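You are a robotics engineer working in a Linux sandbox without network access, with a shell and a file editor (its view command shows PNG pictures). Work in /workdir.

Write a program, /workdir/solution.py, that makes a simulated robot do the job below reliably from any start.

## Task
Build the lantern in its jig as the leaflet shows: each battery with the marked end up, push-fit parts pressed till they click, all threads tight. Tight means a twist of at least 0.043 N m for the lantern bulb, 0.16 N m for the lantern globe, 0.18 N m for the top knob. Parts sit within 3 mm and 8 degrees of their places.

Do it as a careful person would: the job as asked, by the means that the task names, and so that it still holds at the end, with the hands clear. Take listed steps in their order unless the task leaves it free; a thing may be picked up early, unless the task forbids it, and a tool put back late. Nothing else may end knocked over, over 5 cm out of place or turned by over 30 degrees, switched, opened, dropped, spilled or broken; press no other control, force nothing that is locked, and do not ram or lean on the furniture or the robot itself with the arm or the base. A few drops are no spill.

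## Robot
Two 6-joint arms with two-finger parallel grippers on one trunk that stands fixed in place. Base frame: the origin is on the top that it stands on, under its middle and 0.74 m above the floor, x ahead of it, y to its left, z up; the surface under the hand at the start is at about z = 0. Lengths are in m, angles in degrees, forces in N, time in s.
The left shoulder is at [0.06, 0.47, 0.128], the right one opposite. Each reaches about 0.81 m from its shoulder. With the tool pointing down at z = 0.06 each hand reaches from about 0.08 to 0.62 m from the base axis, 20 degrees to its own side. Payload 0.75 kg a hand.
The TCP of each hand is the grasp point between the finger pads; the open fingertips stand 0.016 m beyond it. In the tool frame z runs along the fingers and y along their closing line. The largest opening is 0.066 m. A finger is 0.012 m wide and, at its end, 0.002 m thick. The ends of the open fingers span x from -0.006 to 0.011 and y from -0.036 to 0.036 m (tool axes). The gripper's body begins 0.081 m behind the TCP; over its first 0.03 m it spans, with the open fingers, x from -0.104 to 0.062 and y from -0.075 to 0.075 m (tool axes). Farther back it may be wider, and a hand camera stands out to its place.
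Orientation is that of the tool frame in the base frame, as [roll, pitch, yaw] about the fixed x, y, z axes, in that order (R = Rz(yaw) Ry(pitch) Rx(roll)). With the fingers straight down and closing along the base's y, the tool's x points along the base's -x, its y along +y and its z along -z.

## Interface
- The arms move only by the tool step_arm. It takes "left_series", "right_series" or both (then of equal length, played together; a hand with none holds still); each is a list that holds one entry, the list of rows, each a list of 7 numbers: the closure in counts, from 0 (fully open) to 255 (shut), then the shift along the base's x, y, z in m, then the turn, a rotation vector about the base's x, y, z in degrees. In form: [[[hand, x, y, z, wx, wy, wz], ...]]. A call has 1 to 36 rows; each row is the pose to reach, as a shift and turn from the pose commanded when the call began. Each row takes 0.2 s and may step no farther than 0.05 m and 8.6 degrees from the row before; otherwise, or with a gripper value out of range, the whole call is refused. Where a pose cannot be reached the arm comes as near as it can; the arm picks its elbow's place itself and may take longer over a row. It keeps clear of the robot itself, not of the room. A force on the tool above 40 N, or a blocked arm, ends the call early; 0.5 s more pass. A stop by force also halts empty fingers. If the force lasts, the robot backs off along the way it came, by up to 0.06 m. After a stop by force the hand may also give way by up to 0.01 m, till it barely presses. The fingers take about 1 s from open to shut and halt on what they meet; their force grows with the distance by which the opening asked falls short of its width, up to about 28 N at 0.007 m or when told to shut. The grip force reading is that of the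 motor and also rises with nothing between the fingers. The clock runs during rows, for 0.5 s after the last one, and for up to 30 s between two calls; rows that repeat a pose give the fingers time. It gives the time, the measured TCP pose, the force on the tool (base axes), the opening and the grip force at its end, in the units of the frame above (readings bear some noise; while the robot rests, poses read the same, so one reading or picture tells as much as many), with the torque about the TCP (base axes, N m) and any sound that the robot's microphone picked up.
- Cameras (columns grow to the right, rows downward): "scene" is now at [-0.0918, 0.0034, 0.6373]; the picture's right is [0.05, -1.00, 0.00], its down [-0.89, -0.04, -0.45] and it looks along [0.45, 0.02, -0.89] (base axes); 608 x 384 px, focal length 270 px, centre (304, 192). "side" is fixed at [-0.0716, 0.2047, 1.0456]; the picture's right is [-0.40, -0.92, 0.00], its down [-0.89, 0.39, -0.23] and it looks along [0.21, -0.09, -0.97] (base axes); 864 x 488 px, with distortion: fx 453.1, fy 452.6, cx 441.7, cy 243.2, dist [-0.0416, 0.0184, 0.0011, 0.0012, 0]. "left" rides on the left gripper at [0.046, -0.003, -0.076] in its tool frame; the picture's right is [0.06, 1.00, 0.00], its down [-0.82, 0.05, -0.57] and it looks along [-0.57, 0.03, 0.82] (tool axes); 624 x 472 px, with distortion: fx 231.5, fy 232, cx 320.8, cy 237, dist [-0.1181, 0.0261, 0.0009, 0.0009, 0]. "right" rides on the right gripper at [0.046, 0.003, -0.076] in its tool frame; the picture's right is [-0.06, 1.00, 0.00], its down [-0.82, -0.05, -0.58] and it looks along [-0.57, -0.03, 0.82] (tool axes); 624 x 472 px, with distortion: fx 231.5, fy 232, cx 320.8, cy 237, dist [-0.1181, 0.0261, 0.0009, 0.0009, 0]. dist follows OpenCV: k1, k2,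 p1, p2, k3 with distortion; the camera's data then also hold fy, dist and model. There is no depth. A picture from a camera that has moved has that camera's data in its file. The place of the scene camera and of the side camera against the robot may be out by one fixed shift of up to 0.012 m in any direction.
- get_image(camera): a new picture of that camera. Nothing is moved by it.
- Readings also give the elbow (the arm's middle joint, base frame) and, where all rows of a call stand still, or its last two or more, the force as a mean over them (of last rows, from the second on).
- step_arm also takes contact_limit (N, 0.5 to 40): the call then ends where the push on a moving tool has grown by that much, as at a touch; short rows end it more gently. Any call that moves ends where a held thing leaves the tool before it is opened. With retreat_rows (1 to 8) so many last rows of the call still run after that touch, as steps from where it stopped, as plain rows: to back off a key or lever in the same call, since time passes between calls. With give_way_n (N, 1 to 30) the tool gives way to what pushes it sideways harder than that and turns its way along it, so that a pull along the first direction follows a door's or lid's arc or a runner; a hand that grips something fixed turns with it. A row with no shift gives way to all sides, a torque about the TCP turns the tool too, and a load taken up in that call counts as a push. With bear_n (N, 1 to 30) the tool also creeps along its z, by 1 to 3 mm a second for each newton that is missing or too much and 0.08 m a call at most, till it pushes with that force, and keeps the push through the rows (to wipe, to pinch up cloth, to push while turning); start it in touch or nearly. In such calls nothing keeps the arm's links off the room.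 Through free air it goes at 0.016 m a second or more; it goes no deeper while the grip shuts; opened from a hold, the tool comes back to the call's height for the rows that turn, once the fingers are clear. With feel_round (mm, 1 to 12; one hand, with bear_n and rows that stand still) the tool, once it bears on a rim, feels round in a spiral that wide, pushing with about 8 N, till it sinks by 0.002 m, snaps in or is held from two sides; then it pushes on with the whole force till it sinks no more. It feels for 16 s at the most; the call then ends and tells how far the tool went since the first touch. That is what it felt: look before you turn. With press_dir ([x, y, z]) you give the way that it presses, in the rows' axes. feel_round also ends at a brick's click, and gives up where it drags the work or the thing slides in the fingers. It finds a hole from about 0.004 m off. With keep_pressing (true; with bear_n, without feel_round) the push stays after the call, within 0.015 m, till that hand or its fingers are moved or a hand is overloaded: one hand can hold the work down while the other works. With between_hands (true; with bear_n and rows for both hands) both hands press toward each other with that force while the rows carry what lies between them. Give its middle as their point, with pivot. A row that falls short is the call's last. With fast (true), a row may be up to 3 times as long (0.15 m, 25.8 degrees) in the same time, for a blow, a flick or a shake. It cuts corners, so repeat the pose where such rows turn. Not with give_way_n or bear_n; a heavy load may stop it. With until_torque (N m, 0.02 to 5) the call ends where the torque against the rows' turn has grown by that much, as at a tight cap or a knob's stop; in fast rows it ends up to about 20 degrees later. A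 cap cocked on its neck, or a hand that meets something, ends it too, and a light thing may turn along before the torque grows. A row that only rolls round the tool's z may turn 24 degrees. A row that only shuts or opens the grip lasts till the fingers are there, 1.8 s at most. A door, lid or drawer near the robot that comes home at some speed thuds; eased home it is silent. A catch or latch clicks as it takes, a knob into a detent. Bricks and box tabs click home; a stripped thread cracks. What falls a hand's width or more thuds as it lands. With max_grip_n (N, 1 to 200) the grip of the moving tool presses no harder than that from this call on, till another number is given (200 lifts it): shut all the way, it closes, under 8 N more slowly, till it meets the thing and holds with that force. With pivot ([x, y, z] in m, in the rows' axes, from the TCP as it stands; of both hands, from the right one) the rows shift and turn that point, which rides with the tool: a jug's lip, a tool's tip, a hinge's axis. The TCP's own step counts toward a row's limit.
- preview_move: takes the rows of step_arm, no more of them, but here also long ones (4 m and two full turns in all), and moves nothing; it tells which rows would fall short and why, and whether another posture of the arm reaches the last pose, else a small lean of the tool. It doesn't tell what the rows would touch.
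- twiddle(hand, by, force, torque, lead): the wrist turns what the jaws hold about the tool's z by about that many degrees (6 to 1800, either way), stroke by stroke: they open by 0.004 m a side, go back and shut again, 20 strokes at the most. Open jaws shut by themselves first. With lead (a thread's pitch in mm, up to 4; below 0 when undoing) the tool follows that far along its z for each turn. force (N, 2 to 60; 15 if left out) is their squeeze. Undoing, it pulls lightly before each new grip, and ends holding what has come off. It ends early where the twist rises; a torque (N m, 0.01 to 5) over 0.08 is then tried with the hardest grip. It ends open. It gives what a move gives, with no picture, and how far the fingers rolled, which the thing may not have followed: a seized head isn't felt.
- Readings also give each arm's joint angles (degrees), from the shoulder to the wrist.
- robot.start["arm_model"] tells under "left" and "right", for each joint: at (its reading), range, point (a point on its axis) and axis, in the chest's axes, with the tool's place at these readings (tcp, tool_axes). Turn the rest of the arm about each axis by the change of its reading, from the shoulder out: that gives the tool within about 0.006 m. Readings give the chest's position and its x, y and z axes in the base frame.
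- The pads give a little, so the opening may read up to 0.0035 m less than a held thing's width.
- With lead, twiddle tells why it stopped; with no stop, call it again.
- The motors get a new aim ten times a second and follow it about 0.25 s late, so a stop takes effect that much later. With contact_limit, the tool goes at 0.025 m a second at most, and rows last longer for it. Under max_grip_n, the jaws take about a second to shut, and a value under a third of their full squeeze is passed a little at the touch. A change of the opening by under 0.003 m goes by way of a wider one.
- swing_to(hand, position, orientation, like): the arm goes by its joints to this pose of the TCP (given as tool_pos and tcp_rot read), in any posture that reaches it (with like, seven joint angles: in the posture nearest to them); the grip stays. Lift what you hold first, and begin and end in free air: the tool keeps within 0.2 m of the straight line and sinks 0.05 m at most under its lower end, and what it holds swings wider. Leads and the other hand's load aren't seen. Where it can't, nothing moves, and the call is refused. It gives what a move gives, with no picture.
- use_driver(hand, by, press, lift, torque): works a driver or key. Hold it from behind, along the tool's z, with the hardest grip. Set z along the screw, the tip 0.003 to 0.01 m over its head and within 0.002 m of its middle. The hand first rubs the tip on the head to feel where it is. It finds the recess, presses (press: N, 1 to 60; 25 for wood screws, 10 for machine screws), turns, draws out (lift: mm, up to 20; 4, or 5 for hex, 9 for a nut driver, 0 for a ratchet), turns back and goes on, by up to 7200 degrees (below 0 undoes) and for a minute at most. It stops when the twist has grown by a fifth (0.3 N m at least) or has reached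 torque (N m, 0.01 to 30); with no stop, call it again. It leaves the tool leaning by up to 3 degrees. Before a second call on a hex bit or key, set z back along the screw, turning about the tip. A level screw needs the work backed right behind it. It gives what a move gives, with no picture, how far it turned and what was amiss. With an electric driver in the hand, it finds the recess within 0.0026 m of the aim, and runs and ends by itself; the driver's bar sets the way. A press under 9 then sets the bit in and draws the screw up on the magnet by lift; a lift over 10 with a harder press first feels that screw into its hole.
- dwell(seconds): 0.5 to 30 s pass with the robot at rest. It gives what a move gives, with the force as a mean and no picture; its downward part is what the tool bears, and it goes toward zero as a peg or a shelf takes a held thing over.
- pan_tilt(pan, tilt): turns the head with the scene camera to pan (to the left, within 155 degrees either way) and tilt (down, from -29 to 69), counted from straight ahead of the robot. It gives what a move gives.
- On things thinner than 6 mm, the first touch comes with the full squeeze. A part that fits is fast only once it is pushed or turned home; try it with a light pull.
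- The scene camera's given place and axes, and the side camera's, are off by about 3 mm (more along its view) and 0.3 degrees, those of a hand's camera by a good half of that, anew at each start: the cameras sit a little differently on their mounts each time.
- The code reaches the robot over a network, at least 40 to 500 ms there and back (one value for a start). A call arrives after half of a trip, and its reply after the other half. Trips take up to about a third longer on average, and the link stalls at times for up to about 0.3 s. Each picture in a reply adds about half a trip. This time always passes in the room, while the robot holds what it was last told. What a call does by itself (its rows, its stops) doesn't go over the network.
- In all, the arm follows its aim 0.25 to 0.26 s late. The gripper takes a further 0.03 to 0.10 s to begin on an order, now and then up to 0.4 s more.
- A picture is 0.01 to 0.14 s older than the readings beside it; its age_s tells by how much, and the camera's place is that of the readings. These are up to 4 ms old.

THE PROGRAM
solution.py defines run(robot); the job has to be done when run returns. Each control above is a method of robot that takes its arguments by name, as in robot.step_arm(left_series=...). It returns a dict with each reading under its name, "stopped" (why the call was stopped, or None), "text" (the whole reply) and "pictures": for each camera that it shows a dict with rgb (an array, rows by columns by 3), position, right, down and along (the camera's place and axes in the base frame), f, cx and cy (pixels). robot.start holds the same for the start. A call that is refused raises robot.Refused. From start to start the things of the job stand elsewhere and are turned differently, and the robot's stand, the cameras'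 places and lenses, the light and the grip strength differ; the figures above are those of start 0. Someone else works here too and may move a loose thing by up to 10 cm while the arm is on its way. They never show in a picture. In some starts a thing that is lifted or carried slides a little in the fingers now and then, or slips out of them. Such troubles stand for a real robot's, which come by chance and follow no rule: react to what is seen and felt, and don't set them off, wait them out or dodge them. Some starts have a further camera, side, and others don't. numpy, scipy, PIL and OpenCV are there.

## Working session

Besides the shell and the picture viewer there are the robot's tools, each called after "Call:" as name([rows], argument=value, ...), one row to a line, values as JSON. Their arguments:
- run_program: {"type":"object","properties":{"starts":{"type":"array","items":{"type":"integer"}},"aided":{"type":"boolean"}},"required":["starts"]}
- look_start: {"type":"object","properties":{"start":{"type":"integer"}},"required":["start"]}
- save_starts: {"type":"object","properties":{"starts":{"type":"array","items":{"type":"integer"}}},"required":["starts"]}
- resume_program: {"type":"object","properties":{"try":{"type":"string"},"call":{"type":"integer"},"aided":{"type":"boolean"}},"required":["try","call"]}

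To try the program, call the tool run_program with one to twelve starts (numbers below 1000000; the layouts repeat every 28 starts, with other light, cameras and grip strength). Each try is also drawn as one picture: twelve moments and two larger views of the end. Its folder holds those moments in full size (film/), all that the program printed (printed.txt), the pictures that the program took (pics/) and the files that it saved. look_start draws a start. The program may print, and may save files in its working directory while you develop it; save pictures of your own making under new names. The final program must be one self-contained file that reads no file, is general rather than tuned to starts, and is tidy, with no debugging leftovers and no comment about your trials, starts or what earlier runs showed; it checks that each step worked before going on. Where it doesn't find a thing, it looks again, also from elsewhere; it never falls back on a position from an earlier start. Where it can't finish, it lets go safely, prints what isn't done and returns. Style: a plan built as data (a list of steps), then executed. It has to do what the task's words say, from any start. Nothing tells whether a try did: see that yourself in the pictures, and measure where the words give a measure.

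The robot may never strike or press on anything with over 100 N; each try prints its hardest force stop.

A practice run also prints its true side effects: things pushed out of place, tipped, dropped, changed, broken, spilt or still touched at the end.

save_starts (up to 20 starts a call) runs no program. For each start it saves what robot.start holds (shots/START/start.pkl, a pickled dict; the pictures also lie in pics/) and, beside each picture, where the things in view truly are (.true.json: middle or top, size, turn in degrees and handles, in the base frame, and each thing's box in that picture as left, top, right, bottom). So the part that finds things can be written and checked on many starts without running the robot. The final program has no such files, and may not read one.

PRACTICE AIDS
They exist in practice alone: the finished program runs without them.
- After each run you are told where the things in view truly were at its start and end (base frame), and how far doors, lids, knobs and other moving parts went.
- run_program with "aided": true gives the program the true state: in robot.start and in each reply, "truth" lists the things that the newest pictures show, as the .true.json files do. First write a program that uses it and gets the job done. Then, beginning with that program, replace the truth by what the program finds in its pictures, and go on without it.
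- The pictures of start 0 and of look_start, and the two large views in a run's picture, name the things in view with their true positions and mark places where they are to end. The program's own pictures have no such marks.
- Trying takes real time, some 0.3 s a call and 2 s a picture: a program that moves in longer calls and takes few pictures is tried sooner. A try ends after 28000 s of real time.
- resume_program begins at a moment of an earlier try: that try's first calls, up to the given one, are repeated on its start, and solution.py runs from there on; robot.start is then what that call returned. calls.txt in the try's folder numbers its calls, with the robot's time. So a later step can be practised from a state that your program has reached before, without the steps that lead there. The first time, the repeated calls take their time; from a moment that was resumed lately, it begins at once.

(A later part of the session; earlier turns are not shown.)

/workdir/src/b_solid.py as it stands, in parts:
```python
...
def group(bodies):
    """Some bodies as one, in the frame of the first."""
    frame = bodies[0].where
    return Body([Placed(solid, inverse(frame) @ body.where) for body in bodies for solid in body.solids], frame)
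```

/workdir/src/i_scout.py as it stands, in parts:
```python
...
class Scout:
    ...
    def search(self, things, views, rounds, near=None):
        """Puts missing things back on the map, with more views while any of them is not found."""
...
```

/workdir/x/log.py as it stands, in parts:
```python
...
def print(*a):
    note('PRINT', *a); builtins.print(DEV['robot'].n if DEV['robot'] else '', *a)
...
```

```bash
cd /workdir; cat src/l_screw.py src/m_fitter.py src/z_run.py; cat x/log.py mk.sh lg.sh rp.py
```

```text
# ---------------------------------------------------------------- threads

class Screwing:
    """Turns a part down its thread by strokes of the wrist, till the twist shows that it is tight."""

    def __init__(self, cell, arm, thing, seat):
        self.cell, self.arm, self.thing, self.seat = cell, arm, thing, seat
        self.part, self.thread = PARTS[thing.kind], THREADS[thing.kind]
        self.turned, self.idle = 0.0, [0.045]

    def stroke_left(self):
        return 166 - self.arm.link.sense * np.degrees(self.arm.command[5])

    def roll(self, degrees):
        """Turns the wrist alone; returns the twist beyond that of running free."""
        arm, count = self.arm, int(abs(degrees) / 20) + 1
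        step = np.eye(6)[5] * arm.link.sense * np.radians(degrees) / count
        arm.send([arm.command + step * (i + 1) for i in range(count)])
        return arm.twist - min(np.median(self.idle), 0.07)

    def height(self, further=0.0):
        """How far above its seat the part is, or will be after some more degrees."""
        return self.thread.mouth * max(1 - (self.turned + further) / self.thread.degrees, 0) * MM

    def tool(self, height):
        rot = self.arm.tool[:3, :3]
        return pose(self.seat[:3, 3] + Z * (height + (self.part.tips + 16) * MM), swing(rot[:, 2], -Z) @ rot)

    def begin(self):
        """The first stroke, with the hold that brought the part, if that is true to the axis."""
        arm, degrees = self.arm, min(self.stroke_left(), 270)
        if np.linalg.norm(arm.in_hand[:2, 3]) < 3 * MM and angle_between(arm.in_hand[:3, 2], -Z) < 4:
            arm.straight(shifted(arm.tool, Z * (self.height(degrees) - self.height() - 2.5 * MM)), free=False)
            self.roll(degrees)
            self.turned += degrees

    def regrip(self):
        """Lets go, turns the wrist back, and takes hold on the thread's axis."""
        arm, thing = self.arm, self.thing
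        thing.where = shifted(self.seat, Z * self.height())
        arm.grip(opening_for(thing.kind, 5), max_grip_n=200)
        if np.linalg.norm(arm.miss(self.tool(self.height()))) > 0.01:
            rise = (self.part.top - self.part.tips + 12) * MM
            place = self.tool(self.height() + rise)[:3, 3]
            self.cell.travel(arm, arm.posture(pose(place, tool_down(heading(place - arm.link.shoulder)))))
            arm.settle(self.tool(self.height() + rise - 8 * MM))
            arm.straight(self.tool(self.height() + 3 * MM))
        self.roll(self.stroke_left() - 330)
        arm.settle(self.tool(self.height() + 0.5 * MM), across=0.6 * MM)

    def squeeze(self, newtons, degrees):
        """Shuts the fingers and bears on the part for a turn by so many degrees."""
        arm = self.arm
        arm.grip(0, max_grip_n=newtons)
        if not arm.holds(self.thing.kind):
            raise Trouble(f'the fingers closed to {arm.width / MM:.0f} mm on the {self.thing.kind}')
        if degrees:
            arm.straight(shifted(arm.tool, Z * (self.height(degrees) - self.height() - 0.5 * MM)), free=False)

    def run_down(self):
        """Turns the part with a light grip till the twist rises."""
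        while self.turned < 1.5 * self.thread.degrees + 720:
            self.regrip()
            self.squeeze(self.thread.squeeze, 330)
            for _ in range(3):
                twist = self.roll(self.stroke_left() if self.stroke_left() < 115 else 110)
                self.turned += 110
                if twist > 0.05:
                    return
                self.idle.append(self.arm.twist)
        raise Trouble(f'the {self.thing.kind} does not get tight')

    def pull_tight(self):
        """Turns on in small steps with the hardest grip; tells whether the part got tight."""
        twists = []
        if self.stroke_left() < 90:
            self.regrip()
        self.squeeze(200, 0)
        while self.stroke_left() > 4 and (len(twists) < 8 or max(twists[-8:]) > 0.05):
            twists.append(self.roll(4))
            if twists[-1] > 1.25 * self.thread.torque + 0.04:
                return True
        return sum(twist > self.thread.torque + 0.02 for twist in twists) >= 3

    def finish(self):
        for _ in range(6):
            self.run_down()
            if self.pull_tight():
                self.thing.where = self.seat
                self.arm.grip(opening_for(self.thing.kind, 5))
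                return
        raise Trouble(f'the {self.thing.kind} does not get tight')


# ---------------------------------------------------------------- carrying out the steps

# seat: the part's place from the base's foot (mm); over: whether it goes in upside down;
# entry, clear: see Place; drop: how far it falls in by itself; snaps: whether it clicks home.
Step = namedtuple('Step', 'kind seat entry clear over drop snaps', defaults=(0, False, 0, False))
PRESS_POINTS = {'cover': (43, 0, 54.4), 'bar': (0, 0, 103.5), 'handle': (0, 0, 75.5)}


class Fitter:
    """Fits one part after the other, and puts right what goes wrong on the way."""

    def __init__(self, scout):
        self.scout, self.cell, self.leg, self.screwing = scout, scout.cell, None, None

    def seat(self, step, raised=0.0):
        return self.cell.all('base')[0].where @ pose((np.array(step.seat) + Z * raised) * MM, OVER if step.over else None)

    def carry_out(self, step):
        self.leg = self.screwing = None
        for arm in self.cell.arms:
            arm.wariness = 0.0
        for _ in range(14):
            try:
                if self.advance(step):
                    return self.mend_snaps()
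            except Trouble as trouble:
                print(f'{step.kind}: {trouble}')
                self.recover()
        raise Trouble(f'the {step.kind} could not be fitted')

    def advance(self, step):
        """Takes the part one leg further; tells whether it is fitted."""
        if not self.screwing:
            leg = self.leg = Leg(self.scout, *self.choose(step))
            self.cell.park(self.cell.other(leg.arm))
            if not leg.hover():
                return False
            leg.pick()
            if not leg.grasp.last:
                leg.set_down()
                return False
            thread = THREADS.get(step.kind)
            leg.insert(thread.mouth if thread else 0, step.snaps)
            leg.thing.where = shifted(leg.goal, -Z * step.drop * MM)
            if thread:
                leg.arm.held, self.screwing = None, Screwing(self.cell, leg.arm, leg.thing, leg.goal)
                self.screwing.begin()
        if self.screwing:
            self.screwing.finish()
        self.leg.release(self.cell.lantern())
        return self.confirm(step)

    def choose(self, step):
        """The part that is best taken for a step, and the grasp to begin with."""
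        def loose():
            return [thing for thing in self.cell.all(step.kind) if not thing.fitted]

        if not loose():
            wanted = [thing for thing in self.scout.missing if step.kind in [t.kind for t in with_contents(thing)]]
            self.scout.find_again(wanted, wanted[0].where[:3, 3], rounds=8)
        upright_hold = step.kind in THREADS or step.drop
        goal = Place(self.seat(step, step.drop), step.entry, step.clear, [0] if upright_hold else LEANS)
        choices = []
        for thing in sorted(loose(), key=lambda thing: thing is not (self.leg and self.leg.thing)):
            grasp = Router(self.cell, thing).first_grasp(goal)
            choices += [(thing, grasp)] * bool(grasp)
            if grasp and self.leg:
                break
        if not choices:
            raise Trouble('no hand can bring it to its place' if loose() else 'it is nowhere to be seen')
        return min(choices, key=lambda choice: choice[1].cost)

    def confirm(self, step):
        """Looks whether the part sits in its seat; if it doesn't, it counts as loose again."""
        cell, arm, thing = self.cell, self.leg.arm, self.leg.thing
        seat, views = inverse(cell.all('base')[0].where) @ thing.where, [cell.look(arm)]
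        for attempt in range(3):
            thing.where = self.scout.track_lantern(views[-1]) @ seat
            prior = level_spread(thing.where, (1.5, 1.5, 4), 3)
            fit = Fit(thing, [views[-1].exact()], prior, cell.obstacles(thing), reaches=(9, 6, 4, 2.5, 2))
            thing.where = cell.all('base')[0].where @ seat
            if fit.count >= 12 and fit.agreement > 0.45 and np.linalg.norm(fit.step[:3] / MM / (3.5, 3.5, 5)) < 1:
                thing.fitted = True
                return True
            self.scout.looks += 1
            views += filter(None, [self.scout.look_at(thing.where[:3, 3])])
        self.screwing = None
        self.scout.find_again([thing], thing.where[:3, 3], views, rounds=3)
        if thing in self.scout.missing:
            print(f'{step.kind}: let go in its seat and not seen anywhere else')
            self.scout.missing.remove(thing)
            cell.things.append(thing)
            thing.fitted = True
        return thing.fitted

    def recover(self):
        """After a trouble: a part still in the hand is put back, one that has left it is sought."""
        leg = self.leg
        if not leg:
            return
        arm, thing, carried_off = leg.arm, leg.thing, bool(leg.arm.held)
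        for _ in range(3):
            try:
                arm.forget_command()
                if arm.held:
                    arm.grip(0)
                if arm.held and arm.holds(thing.kind):
                    thing.failures[arm, leg.grasp.number] += 1
                    return leg.put_back()
                arm.held = None
                arm.grip(max(arm.width, opening_for(thing.kind, 3) * (arm.width > 5 * MM)), max_grip_n=200)
                self.cell.rise(arm, ANY_PART)
                if carried_off:
                    self.scout.find_again([thing], arm.tool[:3, 3])
                else:
                    thing.failures[arm, leg.grasp.number] += 0.5
                return
            except Trouble as trouble:
                print(f'{thing.kind}: {trouble}')

    def mend_snaps(self):
        """If something was heard to pop out, the push-fit parts are pressed home again."""
        if any('pop' in arm.heard for arm in self.cell.arms):
            for thing in reversed(self.cell.lantern()):
                if thing.kind in PRESS_POINTS:
                    self.press(apply(thing.where, np.array(PRESS_POINTS[thing.kind]) * MM))
            for arm in self.cell.arms:
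                arm.heard.clear()

    def press(self, point):
        """Presses on a point with the shut fingertips, if a hand gets there."""
        cell = self.cell
        for arm, yaw in product(cell.arms, (0, 45, -45, 90, -90)):
            rot = tool_down(heading(point - arm.link.shoulder) + yaw)
            tool = pose(point - rot @ np.array([3, 0, 16.3]) * MM, rot)
            low, high = (arm.posture(shifted(tool, Z * up), margin=0.05) for up in (0.004, 0.035))
            if low is not None and high is not None and cell.room(arm, [low], 0.002, grasping=True)[0] > 1 * MM:
                cell.park(cell.other(arm))
                arm.grip(0.002)
                cell.travel(arm, high)
                arm.settle(shifted(tool, Z * 4 * MM), across=1 * MM)
                arm.straight(shifted(tool, -Z * 1 * MM), free=False)
                arm.bear(14)
                arm.straight(shifted(tool, Z * 0.035), free=False)
                return

    def stand_clear(self):
        """Takes both hands away from the work, empty."""
        for arm in self.cell.arms:
            try:
                if arm.held:
                    self.recover()
                self.cell.park(arm)
            except Trouble as trouble:
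                print(trouble)


# ---------------------------------------------------------------- the job

PLAN = [
    Step('battery', (-23, 23, 9.9), entry=36),
    Step('battery', (23, -23, 9.9), entry=36),
    Step('battery', (23, 23, 71.3), entry=36, over=True),
    Step('battery', (-23, -23, 71.3), entry=36, over=True),
    Step('disc', (0, 0, 70.8), entry=11.5),
    Step('cover', (0, 0, 38.5), entry=9, clear=50, snaps=True),
    Step('cone', (0, 0, 92.9), entry=29, drop=6),
    Step('button', (-43.3, 0, 92.9), entry=9, clear=15),
    Step('bulb', (0, 0, 117), entry=11),
    Step('tube', (0, 0, 119.7), entry=8, clear=36),
    Step('gasket', (0, 0, 92.9), entry=14.5, clear=78),
    Step('globe', (0, 0, 100.5), entry=8, clear=70),
    *[Step('bar', (x, y, 92.9), entry=9.6, snaps=True) for x, y in POSTS],
    Step('hood', (0, 0, 189), entry=36),
    Step('washer', (0, 0, 207), entry=18),
    Step('knob', (0, 0, 215), entry=10),
    Step('handle', (0, 0, 195), entry=9, clear=40, snaps=True)]
ON_THE_TABLE = ['rack', 'stand', 'leaflet'] + [step.kind for step in PLAN if step.kind not in ('bar', 'handle')]


def run(robot):
    fitter, to_do = Fitter(Scout(Cell(robot))), list(PLAN)
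    try:
        fitter.scout.begin(ON_THE_TABLE)
        while to_do:
            fitter.carry_out(to_do[0])
            to_do.pop(0)
    except Trouble as trouble:
        print(f'Stopped: {trouble}.')
    fitter.stand_clear()
    print('Not fitted: ' + ', '.join(step.kind for step in to_do) if to_do else 'The lantern is built.')


# ================================================================ dev harness
import pickle, time, io, os, glob, traceback, builtins
np.set_printoptions(precision=1, suppress=True, linewidth=220)
DEV = dict(fitter=None, robot=None, step=0, log=None, fits=[], t0=time.time())
def note(*a):
    r = DEV['robot']
    if DEV['log'] is None: DEV['log'] = open('log.txt', 'w', buffering=1) if r and not getattr(r, 'offline', 0) else __import__('sys').stdout
    builtins.print('%4d' % (r.n if r else 0), *a, file=DEV['log'])
def print(*a):
    note('PRINT', *a); builtins.print(DEV['robot'].n if DEV['robot'] else '', *a)
class Proxy:
    offline = 0
    def __init__(s, robot, n=0): s.robot, s.n, s.start, s.Refused, s.clock, s.truth = robot, n, robot.start, robot.Refused, 0, None
    def __getattr__(s, name):
        def call(**kw):
            r = getattr(s.robot, name)(**kw); s.n += 1; s.clock = r.get('clock', s.clock)
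            if name != 'get_image':
                extra = [l for l in r['text'].split('\n') if l and not l.startswith(('clock', 'left_', 'right_', 'chest', 'head', 'left joints', 'right joints', 'stops so far'))]
                if extra: note('   >>', ' | '.join(extra)[:260])
            elif 'truth' in r:
                tr = r['truth']; s.truth = tr['things'] if isinstance(tr, dict) else tr
            return r
        return call
class Pk(pickle.Pickler):
    def persistent_id(s, o):
        if isinstance(o, Proxy): return ('robot',)
        if isinstance(o, type) and globals().get(o.__name__) is o and o.__module__ not in ('collections', 'builtins'): return ('cls', o.__name__)
        if isinstance(o, Prism):
            for k, v in SHAPES.items():
                for i, x in enumerate(v):
                    if x is o: return ('solid', k, i)
class Unpk(pickle.Unpickler):
    def persistent_load(s, p):
        if p[0] == 'solid': return SHAPES[p[1]][min(p[2], len(SHAPES[p[1]]) - 1)]
        return DEV['robot'] if p[0] == 'robot' else globals()[p[1]]
def snapshot(name):
    if getattr(DEV['robot'], 'offline', 0): return
    os.makedirs('snap', exist_ok=True); r = DEV['robot']
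    with open('snap/%s.pkl' % name, 'wb') as f: Pk(f).dump(dict(fitter=DEV['fitter'], n=r.n, step=DEV['step'], truth=r.truth, fits=DEV['fits']))
def restore(path):
    st = Unpk(open(path, 'rb')).load(); DEV.update(fitter=st['fitter'], step=st['step']); DEV['robot'].n = st['n']
    for t in st['fitter'].cell.things + st['fitter'].scout.missing:
        t.solids = list(SHAPES[t.kind]); t.__dict__.pop('extent', None)
    return st
def hook(cls, name, after=None, before=None):
    f = getattr(cls, name)
    def g(self, *a, **k):
        pre = before(self, *a, **k) if before else None; c0 = time.process_time()
        out = f(self, *a, **k); DEV['cpu'] = time.process_time() - c0
        if after: after(self, out, pre, *a, **k)
        return out
    setattr(cls, name, g)
LAST = []
def _fit(self, out, pre, body, views, *a, **k):
    self.first = body.where.copy(); LAST.append(self); del LAST[:-12]
hook(Fit, '__init__', _fit)
def fs(f, rot=None):
    rot = f.first[:3, :3] if rot is None else rot
    return '%s%s a%.2f/%d' % (rot @ f.step[:3] / MM, np.degrees(rot @ f.step[3:]), f.agreement, f.count)
def clr(self, *a, **k): LAST.clear()
def xyz(w): return '%s t%.0f y%.0f' % (np.round(w[:3, 3] / MM), angle_between(w[:3, 2], Z), heading(w[:3, 0] if abs(w[2, 2]) > .7 else w[:3, 2]))
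hook(Cell, 'look', lambda s, v, p, arm: snapshot('%04d' % DEV['robot'].n))
hook(Calibration, 'add', lambda s, ok, p, v: note('cal', v.arm.name, ok, fs(LAST[-1]), np.round(getattr(s, 'misfits', [0])[-1], 1)))
hook(Scout, 'calibrate', lambda s, o, p, b: note('errors', *[(np.degrees(a.error[:7]), a.error[7:10] / MM) for a in s.cell.arms], xyz(b.where)))
hook(Scout, 'look_at', lambda s, v, p, pt: note('look_at', pt / MM, v and v.arm.name))
hook(Scout, 'best_pose', lambda s, w, p, kind, *a, **k: note('best', kind, None if w is None else xyz(w), 'cpu %.0f' % DEV['cpu']))
hook(Scout, 'find_again', None, lambda s, things, near, *a, **k: note('FIND', [t.kind for t in things], near / MM))
hook(Scout, 'sighted', lambda s, w, p, t, *a: note(' sighted', t.kind, w is not None, *map(fs, LAST)), clr)
hook(Scout, 'displaced', lambda s, g, p, v: (g or LAST) and note(' displaced', [t.kind for t in g], *[xyz(f.first) + fs(f) for f in LAST]), clr)
hook(Scout, 'track_lantern', lambda s, w, p, v: note(' lantern', fs(LAST[-1]), 'seen', (w - s.cell.all('base')[0].where)[:3, 3] / MM))
hook(Fitter, 'choose', lambda s, o, p, st: note('LEG', o[0].kind, o[1].arm.name, 'hold', o[1].number, 'lean', o[1].hold.lean, 'cost %.1f' % o[1].cost, xyz(o[1].source.where), '->', 'SEAT' if o[1].last else xyz(o[1].target.where), 'cpu %.0f' % DEV['cpu']))
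def _hold(s, v, p):
    d = inverse(s.grasp.hold.in_hand); rel = s.arm.in_hand @ d
    note(' hold', (apply(rel, PAD) - PAD) / MM, np.degrees(turn_of(rel[:3, :3])), 'SLID' * (s.anchor is not p), *['a%.2f/%d' % (f.agreement, f.count) for f in LAST], 'w %.1f' % (s.arm.width / MM))
hook(Leg, 'measure_hold', _hold, lambda s: (LAST.clear(), s.anchor)[1])
def off(s): return (apply(s.arm.tool @ s.arm.in_hand, s.foot) - apply(s.goal, s.foot)) / MM
hook(Leg, 'align', lambda s, o, p, **k: note(' aligned', off(s), 'F', s.arm.force))
TRACE = []
_straight = Arm.straight
def straight(self, tool, pace=1.0, free=True):
    _straight(self, tool, pace, free)
    if not free: TRACE.append('%.1f:%.0fN' % (self.miss(tool)[2] / -MM, self.force[2]))
Arm.straight = straight
hook(Leg, 'lower', lambda s, o, p, *a: note(' lower', o, off(s), 'lags', *TRACE, s.arm.heard or ''), lambda s, *a: TRACE.clear())
hook(Fitter, 'confirm', lambda s, o, p, st: note(' confirm', o, fs(LAST[-1])))
hook(Fitter, 'press', lambda s, o, p, pt: note(' press', pt / MM))
TW = []
hook(Screwing, 'roll', lambda s, o, p, d: d > 0 and TW.append('%.0f:%.2f' % (d, o)))
def _tw(s, o, p): note(' screw', s.turned, o, 'idle %.3f' % np.median(s.idle), *TW); TW.clear()
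hook(Screwing, 'run_down', _tw); hook(Screwing, 'pull_tight', _tw)
def _step(s, st):
    snapshot('step%02d' % DEV['step']); note('== STEP', DEV['step'], st.kind, 'clock %.0f real %.0f cpu %.0f' % (DEV['robot'].clock, time.time() - DEV['t0'], time.process_time()))
def _done(s, *a): DEV['step'] += 1
hook(Fitter, 'carry_out', _done, _step)
RESUME, UNTIL = globals().get('RESUME'), globals().get('UNTIL', 99)
def run(robot):
    DEV['robot'] = robot = Proxy(robot)
    try:
        if RESUME:
            restore(glob.glob('/workdir/runs/%s/snap/%s.pkl' % RESUME)[0]); fitter = DEV['fitter']
            for a in fitter.cell.arms: c = a.command; a.read(robot.start)
        else:
            DEV['fitter'] = fitter = Fitter(Scout(Cell(robot)))
            fitter.scout.begin(ON_THE_TABLE); note('missing', [t.kind for t in fitter.scout.missing])
        for step in PLAN[DEV['step']:UNTIL]: fitter.carry_out(step)
    except Trouble as trouble:
        print('Stopped:', trouble)
    except Exception:
        note(traceback.format_exc()); builtins.print(traceback.format_exc()[-300:]); return
    snapshot('end'); fitter.stand_clear()
    print('steps done', DEV['step'], 'clock %.0f real %.0f cpu %.0f' % (robot.clock, time.time() - DEV['t0'], time.process_time()))
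#!/bin/bash
# mk.sh [UNTIL] [RUN SNAP]  -> dev build
cd /workdir; echo > /tmp/opt.py
[ -n "$1" ] && echo "UNTIL = $1" >> /tmp/opt.py
[ -n "$2" ] && echo "RESUME = ('$2', '$3')" >> /tmp/opt.py
python3 build.py src/z_run.py /tmp/opt.py x/log.py
#!/bin/bash
# lg.sh RUN_start from to [width]
awk -v a=${2:-0} -v b=${3:-99999} '$1+0>=a && $1+0<=b' /workdir/runs/$1/log.txt | grep -v "^ *[0-9]* cal " | sed 's/  */ /g; s/\[ /[/g; s/ \]/]/g; s/\. / /g; s/\.\]/]/g; s/-0 /0 /g' | cut -c1-${4:-170}
# offline replay helpers
from geo0 import *
import json,os
exec(compile(open('/workdir/src/z_run.py').read(),'z','exec')); exec(compile(open('/workdir/x/log.py').read(),'log','exec'))
import builtins; print=builtins.print
NAMES = dict(battery='large battery', disc='contact disc', cone='reflector cone', tube='diffuser tube', gasket='globe gasket', hood='lantern hood', washer='sealing washer', cover='battery cover',
             button='switch button', bulb='lantern bulb', globe='lantern globe', bar='guard bar', knob='top knob', handle='carrying handle', rack='bar holder', stand='handle', base='lantern tub', leaflet='lantern leaflet')
class Fake(Proxy):
    offline=1
    def __init__(s): s.n=0; s.clock=0; s.truth=None; s.Refused=KeyError
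    def get_image(s,camera): return dict(pictures={camera:picture(s.run,s.n)})
def pic_name(run,n):
    fs_=sorted((int(f.split('_')[0]),f[:-4]) for f in os.listdir(f'/workdir/runs/{run}/pics') if f.endswith(('left.png','right.png')))
    L=looks(run); return fs_[len(fs_)-len(L)+L.index(n)][1]
def picture(run,n):
    f=f'/workdir/runs/{run}/pics/'+pic_name(run,n); d=json.load(open(f+'.json')); d['rgb']=cv2.imread(f+'.png')[...,::-1]; return d
def state(run,name):
    DEV['robot']=r=Fake(); r.run=run; st=restore(f'/workdir/runs/{run}/snap/{name}.pkl'); r.truth=st['truth']; return st['fitter']
def looks(run): return sorted(int(f[:4]) for f in os.listdir(f'/workdir/runs/{run}/snap') if f[0].isdigit())
def at(run,n,errors=None):
    """fitter as at look n, and that view"""
    F=state(run,'%04d'%n); cam=pic_name(run,n).split('_')[1]
    if errors:
        for a in F.cell.arms: a.error=errors[a.name]
    return F,F.cell.look(getattr(F.cell,cam))
def survey(run):
    F=state(run,'step00'); end=DEV['robot'].n; E={a.name:a.error for a in F.cell.arms}
    views=[at(run,n,E)[1] for n in looks(run) if n<=end]
    return state(run,'step00'),views
def crop(v,body,others=(),size=300,pad=14):
    e=Edges(v,body,others)
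    if len(e)<2: return [np.zeros((9,9,3),np.uint8)]*2
    box=np.r_[e.pixels.min(0)-pad,e.pixels.max(0)+pad]
    return [draw(v,[],size/(box[2:]-box[:2]).max(),box),show(v,body,others,size=size,pad=pad)]
```

```bash
cd /workdir; for s in 1 3 5 7 11; do echo S$s; grep "== STEP" runs/038_start$s/log.txt | awk '{printf "%s:%s/%s/%s ", $5, $1, $7, $9} END {print ""}'; done; ./lg.sh 038_start5 640 1300 150 | head -150
```

```text
S1
battery:57/121/1013 battery:84/164/1068 battery:110/204/1115 battery:173/370/1415 disc:258/594/1700 cover:283/639/1770 cone:310/684/1827 button:358/786/1947 bulb:405/878/2097 tube:469/990/2267 gasket:492/1034/2340 globe:520/1078/2393 bar:579/1171/2545 bar:612/1232/2633 
S3
battery:59/131/1011 battery:80/186/1069 battery:105/215/1108 battery:213/436/1489 disc:258/508/1591 cover:279/534/1619 cone:305/565/1659 button:347/628/1761 bulb:390/699/1862 tube:469/819/2015 gasket:517/894/2141 globe:567/972/2241 bar:642/1084/2420 bar:667/1128/2474 bar:719/1216/2594 
S5
battery:64/162/1072 battery:89/232/1152 battery:118/311/1241 battery:189/493/1548 disc:239/626/1690 cover:265/671/1758 cone:290/714/1833 button:313/755/1878 bulb:333/796/1926 tube:420/978/2194 gasket:476/1107/2371 globe:524/1203/2494 bar:613/1366/2788 bar:642/1436/2893 bar:685/1544/3149 bar:735/1682/3471 hood:822/1903/3833 washer:868/2036/4063 knob:918/2145/4231 handle:1087/2531/5172 
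S7
battery:64/165/1032 battery:92/221/1082 battery:119/251/1118 battery:171/344/1283 disc:218/420/1410 cover:237/442/1450 cone:261/469/1498 button:308/539/1588 bulb:331/564/1622 tube:434/710/1833 gasket:491/786/1934 globe:544/856/2042 bar:632/978/2228 bar:665/1027/2302 bar:697/1079/2381 
S11
battery:57/134/1006 battery:89/206/1074 battery:118/244/1118 battery:198/394/1322 disc:288/589/1615 cover:312/625/1653 cone:350/671/1729 button:424/790/1890 bulb:447/820/1925 tube:526/949/2126 gasket:554/985/2181 globe:611/1077/2297 bar:663/1156/2425 bar:695/1209/2512 bar:724/1266/2578 bar:915/1559/3104 
 642 look_at [304.8 74.4 93.3] left
 642 lantern [0.6 -0.2 -0][0 0 -0.1] a0.86/428 seen [-1.2 0.3 -0.5]
 642 confirm True [0.1 -0.2 -0.6][-0.3 0.1 0] a0.76/38
 642 == STEP 13 bar clock 1436 real 2893 cpu 301
 642 LEG bar right hold 5 lean 52 cost 5.4 [416 -86 7] t0 y90 -> SEAT cpu 19
 645 sighted bar True [1.5 0.6 0.1][-2.3 -0.8 -0] a0.66/28
 654 hold [0.3 0 0.3] [-0.3 2 -0.2] a0.79/26 a0.78/26 a0.77/28 w 10.5
 658 hold [-0.2 0.2 1.1] [-0.2 -0.3 -0.3] a0.84/42 a0.85/44 a0.83/44 w 10.5
 658 lantern [-0.9 -0.4 0.1][0 0 -0.3] a0.58/122 seen [1.1 0.3 2.1]
 664 aligned [0.5 -1 12.3] F [-0.3 -0.7 0.9]
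 667 lower False [1.1 2.9 7.6] lags 0.9:4N 5.4:4N 7.7:7N 
 669 hold [0 0.2 0.7] [-0.2 0.4 -0.4] a0.96/42 w 10.5
 669 lantern [-0.1 0 0][0 0 0.3] a0.50/88 seen [-0.7 -0.9 -0]
 675 aligned [0.1 -1.8 11.1] F [-0.1 0.7 -1]
 679 >> heard: snap
 679 lower True [-0.3 0.7 -1.1] lags 1.8:2N 3.0:1N 0.4:3N 0.3:2N {'snap'}
 682 lantern [-0.3 -0.4 -0][0 0 0] a0.51/7 seen [0 0 0]
 685 look_at [304.6 160.1 94.4] left
 685 lantern [0.4 -0.3 -0][0 0 -0.3] a0.68/179 seen [2.5 -0.9 0.1]
 685 confirm True [-1.2 0.5 -0.7][-0.3 -0.3 -0] a0.90/24
 685 == STEP 14 bar clock 1544 real 3149 cpu 324
 685 LEG bar right hold 4 lean 52 cost 2.4 [416 -131 8] t0 y90 -> SEAT cpu 4
 688 sighted bar True [1.8 0.1 -0.1][-2.8 -0.7 -0] a0.70/38
 694 hold [-1.9 0.2 -0.2] [0.4 0.9 -0.3] a0.70/41 a0.67/42 a0.67/42 w 10.5
 700 hold [-2.1 0 0.4] [0.3 -0.8 -0.2] a0.91/41 w 10.5
 700 lantern [0.1 0.1 -0][0 0 0.6] a0.47/21 seen [0 0 0]
 706 aligned [-1 0.2 12.2] F [-0.1 2.1 0.7]
 709 >> heard: snap
 709 lower True [0.6 1.8 1.8] lags -1.1:2N 2.4:-0N 2.6:6N {'snap'}
 712 lantern [-0.6 0.3 0][0 0 0.2] a0.50/19 seen [0 0 0]
 715 look_at [390.5 75.4 92.2] left
 715 lantern [-0.6 -0.1 0][0 0 -0.6] a0.37/123 seen [0 0 0]
 717 look_at [390.5 75.4 92.2] left
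 717 lantern [-0.2 0.1 -0][0 0 0] a0.40/97 seen [0 0 0]
 719 look_at [390.5 75.4 92.2] left
 719 FIND ['bar'] [390.5 75.4 92.2]
 721 look_at [457 77 0] left
 723 look_at [349 2 0] left
 723 best bar None cpu 8
 725 look_at [627.6 545 0] left
 727 look_at [469 8 0] left
 729 look_at [445 146 0] left
 729 best bar None cpu 10
 731 look_at [612.6 314 0] left
 733 look_at [196 161 0] left
 735 look_at [355 296 0] left
 735 best bar None cpu 7
 735 PRINT bar: let go in its seat and not seen anywhere else
 735 confirm True [-2.8 -0.8 -0][0 0 -0] a0.42/68
 735 == STEP 15 bar clock 1682 real 3471 cpu 369
 735 LEG bar right hold 2 lean 30 cost 8.2 [415 -41 7] t0 y45 -> [416 -86 7] t0 y45 cpu 8
 738 sighted bar True [1.3 0.7 0.2][0 -0.3 0] a0.84/42
 750 hold [1.6 0.1 -0.2] [0 0.2 0] a0.76/39 a0.71/40 a0.70/40 w 10.5
 753 hold [1.7 0 -0.5] [-0.1 0 0] a0.84/39 a0.79/39 a0.79/39 w 10.5
 759 aligned [-0.3 0.5 16.7] F [1.1 2.1 2.9]
 764 lower True [1.2 0.6 1.4] lags 2.0:4N 0.8:2N 1.4:3N 1.8:-0N 4.4:4N 
 767 sighted bar True [1.5 -0.1 0.1][0.5 -0.5 0] a0.71/43
 767 LEG bar left hold 3 lean 45 cost 6.9 [417 -86 8] t1 y-45 -> SEAT cpu 8
 770 sighted bar True [1.4 1.2 0.1][-1.1 -0.3 -0] a0.87/42
 780 hold [0 -0.8 0.1] [-0.4 -0.3 0.2] a0.76/41 a0.79/41 a0.80/42 w 10.5
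 784 hold [0.1 -0.9 -0] [-0.2 -0.3 0.1] a0.76/41 a0.84/40 a0.74/45 w 10.5
 784 lantern [0.4 -0.2 0][0 0 -0] a0.47/32 seen [0 0 0]
 790 aligned [-0.1 0.4 11.5] F [-4.5 4.5 -2.4]
 795 >> heard: snap
 795 lower True [1.7 -1.1 1] lags 4.1:8N 5.9:10N 7.6:11N 3.4:5N 4.8:11N {'snap'}
 798 lantern [0.3 -0.2 0][0 0 -0.1] a0.54/17 seen [0 0 0]
 800 look_at [390.3 159.9 91.8] left
 800 lantern [-0.1 0.3 -0][0 0 0.5] a0.54/112 seen [-0.3 3.1 -1.7]
 802 look_at [389.2 160.2 91.5] left
 802 lantern [0.1 -0.3 0][0 0 0.4] a0.35/123 seen [0 0 0]
 804 look_at [389.2 160.2 91.5] left
 804 FIND ['bar'] [389.2 160.2 91.5]
 806 look_at [451 143 0] left
 808 look_at [463 74 0] left
 808 best bar None cpu 8
 810 look_at [612.6 314 0] left
 812 look_at [355 254 0] left
 814 look_at [349 5 0] left
 814 best bar None cpu 8
 817 look_at [397 -115 0] right
 820 look_at [199 326 0] left
 822 look_at [487 8 0] left
 822 best bar None cpu 6
 822 PRINT bar: let go in its seat and not seen anywhere else
 822 confirm True [0 0 0][0 0 0] a0.00/52
 822 == STEP 16 hood clock 1903 real 3833 cpu 426
 822 LEG hood left hold 0 lean 0 cost 1.2 [443 445 -1] t0 y-144 -> SEAT cpu 0
 824 sighted hood True [-1.1 0.2 -0.4][-0.1 -0.1 -0] a0.88/177
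 830 hold [0 -0.7 -0.6] [0.1 0.2 0.3] a0.83/138 a0.83/138 a0.83/138 w 37.1
 834 hold [0 -0.7 2.5] [0.1 0.2 4.2] a0.81/140 a0.81/140 a0.81/140 w 37.1
 834 lantern [0 0 0][0 0 0] a0.00/0 seen [0 0 0]
 835 aligned [0.3 0.2 38.2] F [8.2 -8.3 4.1]
 841 lower True [-0.6 0.9 1.8] lags 0.6:2N 1.6:4N 1.4:3N 1.6:15N 4.1:8N 6.5:17N 
 844 lantern [-0.4 0.5 -0][0 0 -0] a0.80/5 seen [0 0 0]
 846 look_at [348 118.1 184.8] left
 846 lantern [-0.4 -0.3 0][0 0 -0] a0.21/82 seen [0 0 0]
 848 look_at [348 118.1 184.8] left
 848 lantern [-0.5 -0.4 0][0 0 0] a0.21/73 seen [0 0 0]
 850 look_at [348 118.1 184.8] left
 850 FIND ['hood'] [348 118.1 184.8]
 852 look_at [337 5 0] left
 854 look_at [448 116 0] left
 854 best hood None cpu 10
 856 look_at [460 68 0] left
 858 look_at [289 263 0] left
 860 look_at [268 17 0] left
 860 best hood None cpu 9
 862 look_at [481 29 0] left
 865 look_at [292 -49 0] right
 868 look_at [151 176 0] left
 868 best hood None cpu 9
 868 PRINT hood: let go in its seat and not seen anywhere else
 868 confirm True [2.4 -0.9 0.1][0 0.1 0.8] a0.05/621
 868 == STEP 17 washer clock 2036 real 4063 cpu 471
 868 LEG washer left hold 1 lean 15 cost 1.7 [140 23 -0] t0 y-72 -> SEAT cpu 2
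 870 sighted washer True [0.8 -0.6 -0.2][-0.1 0 -0] a0.93/67
 880 hold [1 -0.8 0.9] [-0.4 -1.4 -0.2] a0.75/52 a0.87/53 a0.87/53 w 24.6
 886 hold [1 -0.7 1.1] [0.3 -1.8 -0.4] a0.81/52 a0.85/52 a0.87/52 w 24.6
 886 lantern [-0.3 -0.2 0][0 0 0.3] a0.60/10 seen [0 0 0]
 891 aligned [0 -0.3 19.7] F [3 -3.7 1.3]
 896 lower True [0.8 0 1.3] lags 3.4:4N 1.1:3N 1.9:4N 3.2:3N 4.6:12N 
 899 lantern [-0.4 -0.6 0][0 0 0.6] a0.67/12 seen [0 0 0]
 901 look_at [347.9 118.2 202.5] left
 901 lantern [0.3 0.3 -0][0 0 -0.2] a0.11/292 seen [0 0 0]
 903 look_at [347.9 118.2 202.5] left
 903 lantern [0.1 0.2 -0][0 0 -0.1] a0.13/271 seen [0 0 0]
 905 look_at [347.9 118.2 202.5] left
 905 FIND ['washer'] [347.9 118.2 202.5]
 907 look_at [451 110 0] left
 909 look_at [337 5 0] left
 909 best washer None cpu 0
 911 look_at [463 41 0] left
 913 look_at [250 221 0] left
 913 best washer None cpu 0
 915 look_at [322 317 0] left
 918 look_at [349 -64 0] right
 918 best washer None cpu 0
 918 PRINT washer: let go in its seat and not seen anywhere else
 918 confirm True [0.3 -1.2 6.3][0.1 -0.1 0] a0.40/15
 918 == STEP 18 knob clock 2145 real 4231 cpu 488
 918 LEG knob right hold 1 lean 15 cost 4.0 [315 -280 -0] t0 y-45 -> [140 0 0] t0 y75 cpu 11
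 920 sighted knob True [-0.7 -0.1 0.2][0 0 0] a0.93/54
 928 hold [-0.1 0 0.1] [0.3 0.4 -0.2] a1.00/31 w 28.9
 930 hold [0.1 0 -0.1] [0.6 0.6 -0.2] a0.93/32 w 28.9
 935 aligned [1.2 -0.2 1.7] F [1.3 6.7 -3]
 937 lower True [-0.2 2 -0.6] lags 0.8:3N 2.7:4N 
 940 sighted knob True [1 0.6 -0.2][0 0 0] a0.99/55
 940 LEG knob left hold 1 lean 15 cost 2.7 [141 1 -0] t0 y-75 -> [140 320 0] t0 y45 cpu 10
 943 sighted knob True [0.7 -0.3 0][0 0 -0] a0.98/55
 952 hold [0.2 -0.7 0.1] [0.3 0.4 -0.2] a0.97/33 w 28.9
```

```bash
cd /workdir; python3 - <<'E'
import os
d='runs/038_start7/snap/'
fs=sorted((os.path.getmtime(d+f),f) for f in os.listdir(d))
t0=fs[0][0]
print(' '.join('%s:%.0f'%(f[:-4],t-t0) for t,f in fs[:45]))
E
grep "== STEP 0" runs/038_start*/log.txt | cut -c1-100; grep -h " screw " runs/038_start{1,3,5,7,11}/log.txt | awk '{printf "%s/%s ", $3, $4} END {print ""}'; nproc; cat build.py; ls *.py x | tr '\n' ' '
```

```text
0004:0 0006:5 0008:13 0010:18 0012:25 0014:32 0016:35 0019:44 0021:49 0023:56 0025:59 0027:66 0029:73 0031:79 0033:84 0036:103 0039:110 0041:115 0044:121 0046:127 0049:142 0052:148 0055:155 0058:168 0061:906 0064:913 step00:1020 0066:1044 0077:1052 0081:1058 0092:1069 step01:1069 0094:1077 0103:1086 0108:1094 0119:1105 step02:1105 0121:1202 0129:1208 0131:1214 0138:1220 0140:1228 0148:1237 0152:1246 0160:1255
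runs/038_start1/log.txt:  57 == STEP 0 battery clock 121 real 1013 cpu 144
runs/038_start10/log.txt:  72 == STEP 0 battery clock 210 real 1096 cpu 154
runs/038_start11/log.txt:  57 == STEP 0 battery clock 134 real 1006 cpu 148
runs/038_start3/log.txt:  59 == STEP 0 battery clock 131 real 1011 cpu 151
runs/038_start5/log.txt:  64 == STEP 0 battery clock 162 real 1072 cpu 130
runs/038_start6/log.txt:  57 == STEP 0 battery clock 160 real 1042 cpu 145
runs/038_start7/log.txt:  64 == STEP 0 battery clock 165 real 1032 cpu 131
933.9089426197202/None 933.9089426197202/True 823.7893605019738/None 823.7893605019738/True 933.8479542018998/None 933.8479542018998/True 822.8269654591711/None 822.8269654591711/True 942.6455303803303/None 942.6455303803303/True 282.3999059852283/None 282.3999059852283/False 722.3999059852283/None 722.3999059852283/True 2372.8018035494956/None 2372.8018035494956/True 1052.1434676378226/None 1052.1434676378226/True 832.3700515895282/None 832.3700515895282/True 939.9956173604094/None 939.9956173604094/True 720.4139982824619/None 720.4139982824619/True 
2
import sys,glob,os
def build(*extra,out='/workdir/solution.py'):
    s=''.join(open(f).read() for f in sorted(glob.glob('/workdir/src/[a-y]_*.py')))
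    for f in extra or ['/workdir/src/z_run.py']: s+=open(f).read()
    compile(s,out,'exec'); open(out,'w').write(s); print('built',len(s.split('\n')),'lines')
if __name__=='__main__': build(*sys.argv[1:])
build.py dev.py g1.py g2.py g3.py gb.py geo0.py id1.py kin0.py off.py ortho0.py pv.py rp.py smoke.py solution.py sv.py t.py t2.py t3.py t4.py t5.py t6.py t7.py t8.py t9.py t_route.py vw.py  x: cal1.py common.py dev.py e1.py e10.py e11.py e12.py e13.py e14.py e2.py e3.py e4.py e5.py e6.py e7.py e8.py e9.py log.py p1.py s1.py work.py 
```

```bash
cd /workdir; cat t_route.py | head -50; cat pv.py | head -30; ./lg.sh 038_start5 952 1300 150 | grep -v "look_at\|best \| lantern" | cut -c1-200 | head -70
```

```text
from geo0 import *
exec(open('x/common.py').read()); exec(open('x/work.py').read())
D=pickle.load(open('runs/007_start0/log.pkl','rb'))
cell,base=start0(FakeRobot(D['start']))
def trav(arm,q):
    t0=time.time(); w=cell.way(arm,q); P=np.vstack([np.linspace(a,b,30) for a,b in zip([arm.q]+w,w)]); r=cell.room(arm,P)
    print('     way',len(w),'room min %.0f ends %.0f %.0f maxz %.0f t %.1f'%(r.min()/MM,r[0]/MM,r[-1]/MM,arm.link.tool(P)[:,2,3].max()/MM,time.time()-t0),np.degrees(q).round()); arm.q=q
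cell.travel=trav
S=lambda x,y,z,rot=None: base.where@pose(np.array([x,y,z])*MM,rot)
seats=[('battery',1,Place(S(23,23,71.3,OVER),36)),('battery',0,Place(S(-23,-23,71.3,OVER),36)),('battery',2,Place(S(-23,23,9.9),36)),('battery',3,Place(S(23,-23,9.9),36)),
('disc',0,Place(S(0,0,71.3),11.5)),('cover',0,Place(S(0,0,37.4),9,50)),('cone',0,Place(S(0,0,98),29)),('button',0,Place(S(-43.3,0,91.8),9,15)),('bulb',0,Place(S(0,0,116),12,leans=[0])),
('tube',0,Place(S(0,0,119),8,36)),('gasket',0,Place(S(0,0,91.8),14.5,78)),('globe',0,Place(S(0,0,100),7,70,leans=[0])),*[('bar',i,Place(S(*POSTS[i],91.8),9.6)) for i in range(4)],
('hood',0,Place(S(0,0,188),36)),('washer',0,Place(S(0,0,206),18)),('knob',0,Place(S(0,0,214),10,leans=[0])),('handle',0,Place(S(0,0,194),9))]
for kind,i,goal in seats[:int(sys.argv[1])]:
    t=cell.all(kind)[i]
    for leg in range(4):
        t0=time.time(); r=Router(cell,t); g=r.first_grasp(goal); arm=g.arm
        print(kind,g.arm.name,'lean',g.hold.lean,'cost %.2f'%r.cost,'to',g.target[:3,3]/MM,g.target[:3,2],'%.1fs'%(time.time()-t0))
        park(cell,cell.other(arm)); t.where=g.source; arm.width=opening_for(kind,6)
        tool=t.where@inverse(g.hold.in_hand); above = top_of(t) + 22 * MM - apply(tool, TIP_CORNERS)[:, 2].min()
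        trav(arm,arm.posture(shifted(tool,Z*above))); arm.held,arm.in_hand=t,g.hold.in_hand; arm.q=arm.posture(shifted(tool,Z*.035))
        trav(arm,arm.posture(goal_for(g,g.target,g.place.clear+18))); arm.held=None
        t.where=g.target; arm.q=arm.posture(goal_for.__globals__['shifted'](t.where@inverse(g.hold.in_hand),Z*max(.04,g.place.clear*MM+.01)))
        if g.place is goal: break
from rp import *
def plan_view(F,name):
    im=np.full((700,1000,3),235,np.uint8); g=np.stack(np.meshgrid(np.linspace(.65,-.05,700),np.linspace(.6,-.4,1000),indexing='ij'),-1)[::2,::2]
    small=np.full(g.shape[:2]+(3,),235,np.uint8)
    for z in (0.002,.03,.06,.1,.15,.2):
        for b in F.cell.obstacles():
            small[distance_to(b,np.dstack([g,np.full(g.shape[:2],z)]))<(0 if getattr(b,'kind','')!='leaflet' else .004)]=(200-z*900,120,60+z*900)
    small=cv2.resize(small,None,fx=1.3,fy=1.3)
    for t in F.cell.things:
        if not t.fitted: cv2.putText(small,t.kind,(int((.6-t.where[1,3])*650),int((.65-t.where[0,3])*650)),0,.4,(0,0,0))
    return small
if __name__=='__main__':
  ims=[]
  for run,st,kind in (('038_start6',9,'tube'),('038_start10',7,'button')):
    F=state(run,'step%02d'%st); th=F.cell.all(kind)[0]; R=Router(F.cell,th); step=PLAN[st]
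    goal=Place(F.seat(step),step.entry,step.clear)
    print(run,xyz(th.where),'src',[(a.name,R.holds[n].lean,round(c,1)) for (a,n),(c,_) in R.table(R.source(goal)).items()],'goal',[(a.name,R.holds[n].lean,round(c,1)) for (a,n),(c,_) in R.table(goal,2.5).items()])
    for arm in F.cell.arms:
      for n,h in enumerate(R.holds[:10]):
        best=[]
        for ang in range(0,360,15):
            tool=th.where@pose(rot=about(Z,ang))@inverse(h.in_hand); q=arm.posture(tool,margin=.06); q2=arm.posture(shifted(tool,Z*.06),margin=.06)
            if q is None or q2 is None or tool[2,2]>-.45: continue
            c,r=F.cell.balls(arm,[q],opening_for(kind,6),False); 
            d=[(clearance(c[:,s],r[s]+w,[b])[0],getattr(b,'kind','fix'),nm) for b in F.cell.obstacles(th) for s,w,nm in ((slice(0,FINGER_BALLS),0,'finger'),(slice(FINGER_BALLS,HAND_BALLS),.008,'palm'),(slice(HAND_BALLS,None),.008,'arm'))]
            best.append((min(d),round(heading(-tool[:3,0]))))
        if best: b=max(best); print('  ',arm.name,h.lean,'%.1f'%(b[0][0]/MM),b[0][1:],b[1],len(best))
    ims.append(plan_view(F,run))
  sheet(ims,2)
 952 hold [0.2 -0.7 0.1] [0.3 0.4 -0.2] a0.97/33 w 28.9
 954 hold [0.4 -0.8 -0] [0.2 0.7 -0.2] a0.97/34 w 28.9
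 958 aligned [-0.3 0.9 2.7] F [-1.6 4.6 1.1]
 960 lower True [0.4 -2.1 -0.5] lags 1.1:3N 1.8:4N 
 963 sighted knob True [-0.4 -1.8 -0.2][0 0 0] a0.91/55
 963 LEG knob left hold 0 lean 0 cost 1.2 [140 318 -0] t0 y-60 -> SEAT cpu 0
 965 sighted knob True [-0.5 0.5 -0.1][-0.1 -0.1 -0] a1.00/44
 971 hold [0.3 -0.8 1.1] [-0.2 0.7 0] a0.91/35 w 28.5
 974 hold [0.4 -0.7 0.8] [-0.1 0.9 -0] a0.76/34 a0.79/33 a0.80/35 w 28.1
 975 aligned [-0.4 0 12] F [7.6 -7.7 4.7]
 979 lower True [0.2 0.1 9.9] lags 1.0:5N 3.3:14N 5.8:18N 8.2:20N 
1046 >> stopped in row 4 (left hand): the held thing left the tool; the commanded pose is now the measured one
1046 PRINT knob: the left arm was stopped: stopped in row 4 (left hand): the held thing left the tool; the commanded pose is now the measured one
1055 screw 2372.8018035494956 None idle 0.042 173:-0.00 110:0.01 110:-0.06 110:-0.00 110:-0.02 110:-0.02 109:-0.01 110:0.00 110:0.01 109:0.01 110:0.03
1057 screw 2372.8018035494956 True idle 0.042 4:0.33
1067 FIND ['knob'] [347.9 118.2 210.3]
1087 PRINT knob: let go in its seat and not seen anywhere else
1087 confirm True [0 0 0][0 0 0] a0.00/177
1087 == STEP 19 handle clock 2531 real 5172 cpu 554
1087 LEG handle right hold 7 lean -38 cost 10.5 [492 -98 4] t0 y-169 -> [180 0 0] t0 y-135 cpu 3
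1090 sighted handle True [-1.2 -0.1 0.7][1.7 0.1 -0.7] a0.67/30
1100 hold [5.7 -0.1 -5.1] [0 -13.2 0] SLID a0.63/19 a0.86/21 a0.86/21 w 12.9
1102 hold [5.8 0 -5.2] [-0.1 -13.4 0.1] a0.86/21 w 12.9
1108 aligned [-1.4 2 6.8] F [-4.9 -3 7.7]
1110 lower False [-1.9 3.3 5.6] lags 4.3:10N 6.0:13N 
1113 sighted handle True [-1.6 1.4 0.2][-0.3 -0.4 0.6] a0.87/67
1113 LEG handle left hold 1 lean 15 cost 1.3 [178 1 0] t1 y-134 -> SEAT cpu 0
1116 sighted handle True [1.9 -0.8 0.2][0.1 0.3 0.4] a0.90/64
1124 hold [-0.1 -0.8 0.1] [-0.8 0.3 0.3] a0.92/51 w 12.9
1126 hold [0.3 -0.7 2.3] [-0.5 1.1 0.2] a0.72/53 a0.80/54 a0.82/54 w 12.9
1130 hold [0.4 -0.6 1] [-1 3.6 0.3] a0.75/51 a0.69/52 a0.68/53 w 12.9
1136 aligned [-0.2 -0.3 11.7] F [-1.3 0.8 7]
1139 lower False [0.2 -2 10.3] lags 5.8:11N 7.6:15N 9.5:20N 
1141 hold [0.4 -0.9 0.4] [0.7 4 0.6] a0.71/51 a0.68/51 a0.68/51 w 12.9
1147 aligned [0.2 0.5 10] F [3.8 -0.9 4.9]
1150 >> heard: snap
1150 lower True [0.4 0.1 4.1] lags 1.7:6N 4.5:8N 6.3:15N {'snap'}
1159 FIND ['handle'] [347.7 118.1 189.1]
1177 PRINT handle: let go in its seat and not seen anywhere else
1177 confirm True [0.2 2.9 0.1][0 -0.1 0.1] a0.11/263
1178 PRINT steps done 20 clock 2746 real 5472 cpu 599
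```

```bash
cd /workdir; python3 - <<'E'
import re,glob,collections
res=collections.defaultdict(list)
for f in sorted(glob.glob('runs/038_start*/log.txt')):
    cur=None
    for l in open(f):
        m=re.search(r'LEG (\w+) (\w+) hold \d+ lean (-?\d+).*-> (SEAT)?',l)
        if m:
            cur=None
            if m.group(4): cur=[m.group(2)[0]+m.group(3)+':']; res[m.group(1)].append(cur)
        m=re.search(r' lower (True|False) \[(.*?)\]',l)
        if m and cur is not None: cur.append('+' if m.group(1)=='True' else '-'+'%.0f'%float(m.group(2).split()[2]))
for k,v in res.items(): print(k,' '.join(''.join(c) for c in v if len(c)>1))
E
grep -h "PRINT" runs/038_start*/log.txt | sed 's/^ *[0-9]* PRINT //; s/row [0-9]*//; s/[0-9]* mm/N mm/' | cut -c1-110 | sort | uniq -c | sort -rn | head -24
```

```text
battery l0:+ l15:+ l0:+ l-38:-35-2+ l0:+ l15:+ l45:+ l0:+ l0:+ l0:+ l0:+ l0:+ l0:+ l15:+ l0:+ l45:+ l0:+ l15:+ l0:+ l52:+ l0:+ l0:+ l45:+ l-38:+ l0:+ l15:+ l45:-34+ l45:+
disc l0:+ l0:+ l0:+ l0:+ l0:+ l0:+ l0:+
cover l0:+ l0:+ l0:-7+ l0:+ l0:+ l0:+ l0:+
cone l0:+ l0:+ l0:+ l0:+ l0:+ l0:+ l0:+
button l0:+ l15:+ l15:+ l0:+ l30:+ l15:+
bulb l0:+ l0:+ l0:+ l0:+ l0:+ l0:+
tube r45:+ l15:+ l15:+ l30:+ l15:-7+
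gasket l-15:+ l30:+ l15:+ l-38:+ l15:+
globe l0:+ l0:+ l0:+ l0:+ l0:+
bar r30:+ l30:+ l45:-8+ l52:-13+ l45:+ l45:+ r60:-10+ r60:-10+ l45:-8-8+ l45:-10-9+ l45:-10-8+ l30:-7+ r30:+ r52:-9-8+ r45:-6-20+ r45:-50-86+ r52:-50-85-15+ r45:+ r52:-8+ r52:+ l45:+ r45:+ l45:+ r60:-63-92+ r52:-58+ r60:-54-88+ r52:-54+ r60:-51-97+ r52:-56+ r60:-53-90+ r52:-55+
hood l0:+
washer l15:+
knob l0:+
handle l15:-10+
     28 bar: no hand can bring it to its place
     14 tube: no hand can bring it to its place
     14 button: no hand can bring it to its place
     14 bar: the bar cannot be set down as it lies in the hand
      4 Stopped: the bar could not be fitted
      2 battery: the left arm was stopped: out of reach
      2 battery: let go in its seat and not seen anywhere else
      2 bar: let go in its seat and not seen anywhere else
      1 washer: let go in its seat and not seen anywhere else
      1 steps done 9 clock 699 real 1827 cpu 247
      1 steps done 7 clock 779 real 1898 cpu 274
      1 steps done 20 clock 2746 real 5472 cpu 599
      1 steps done 15 clock 1903 real 3800 cpu 441
      1 steps done 14 clock 1721 real 3478 cpu 444
      1 steps done 14 clock 1546 real 3155 cpu 416
      1 steps done 13 clock 1969 real 4100 cpu 535
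      1 knob: the left arm was stopped: stopped in  (left hand): the held thing left the tool; the commanded pose is n
      1 knob: let go in its seat and not seen anywhere else
      1 hood: let go in its seat and not seen anywhere else
      1 handle: let go in its seat and not seen anywhere else
      1 cone: the left arm was stopped: out of reach
      1 bulb: the left arm was stopped: stopped in  (left hand): the held thing left the tool; the commanded pose is n
      1 bar: the left arm was stopped: stopped in  (left hand): the force on the tool passed its limit at 54 N (the re
      1 bar: the bar meets something on its way down
```

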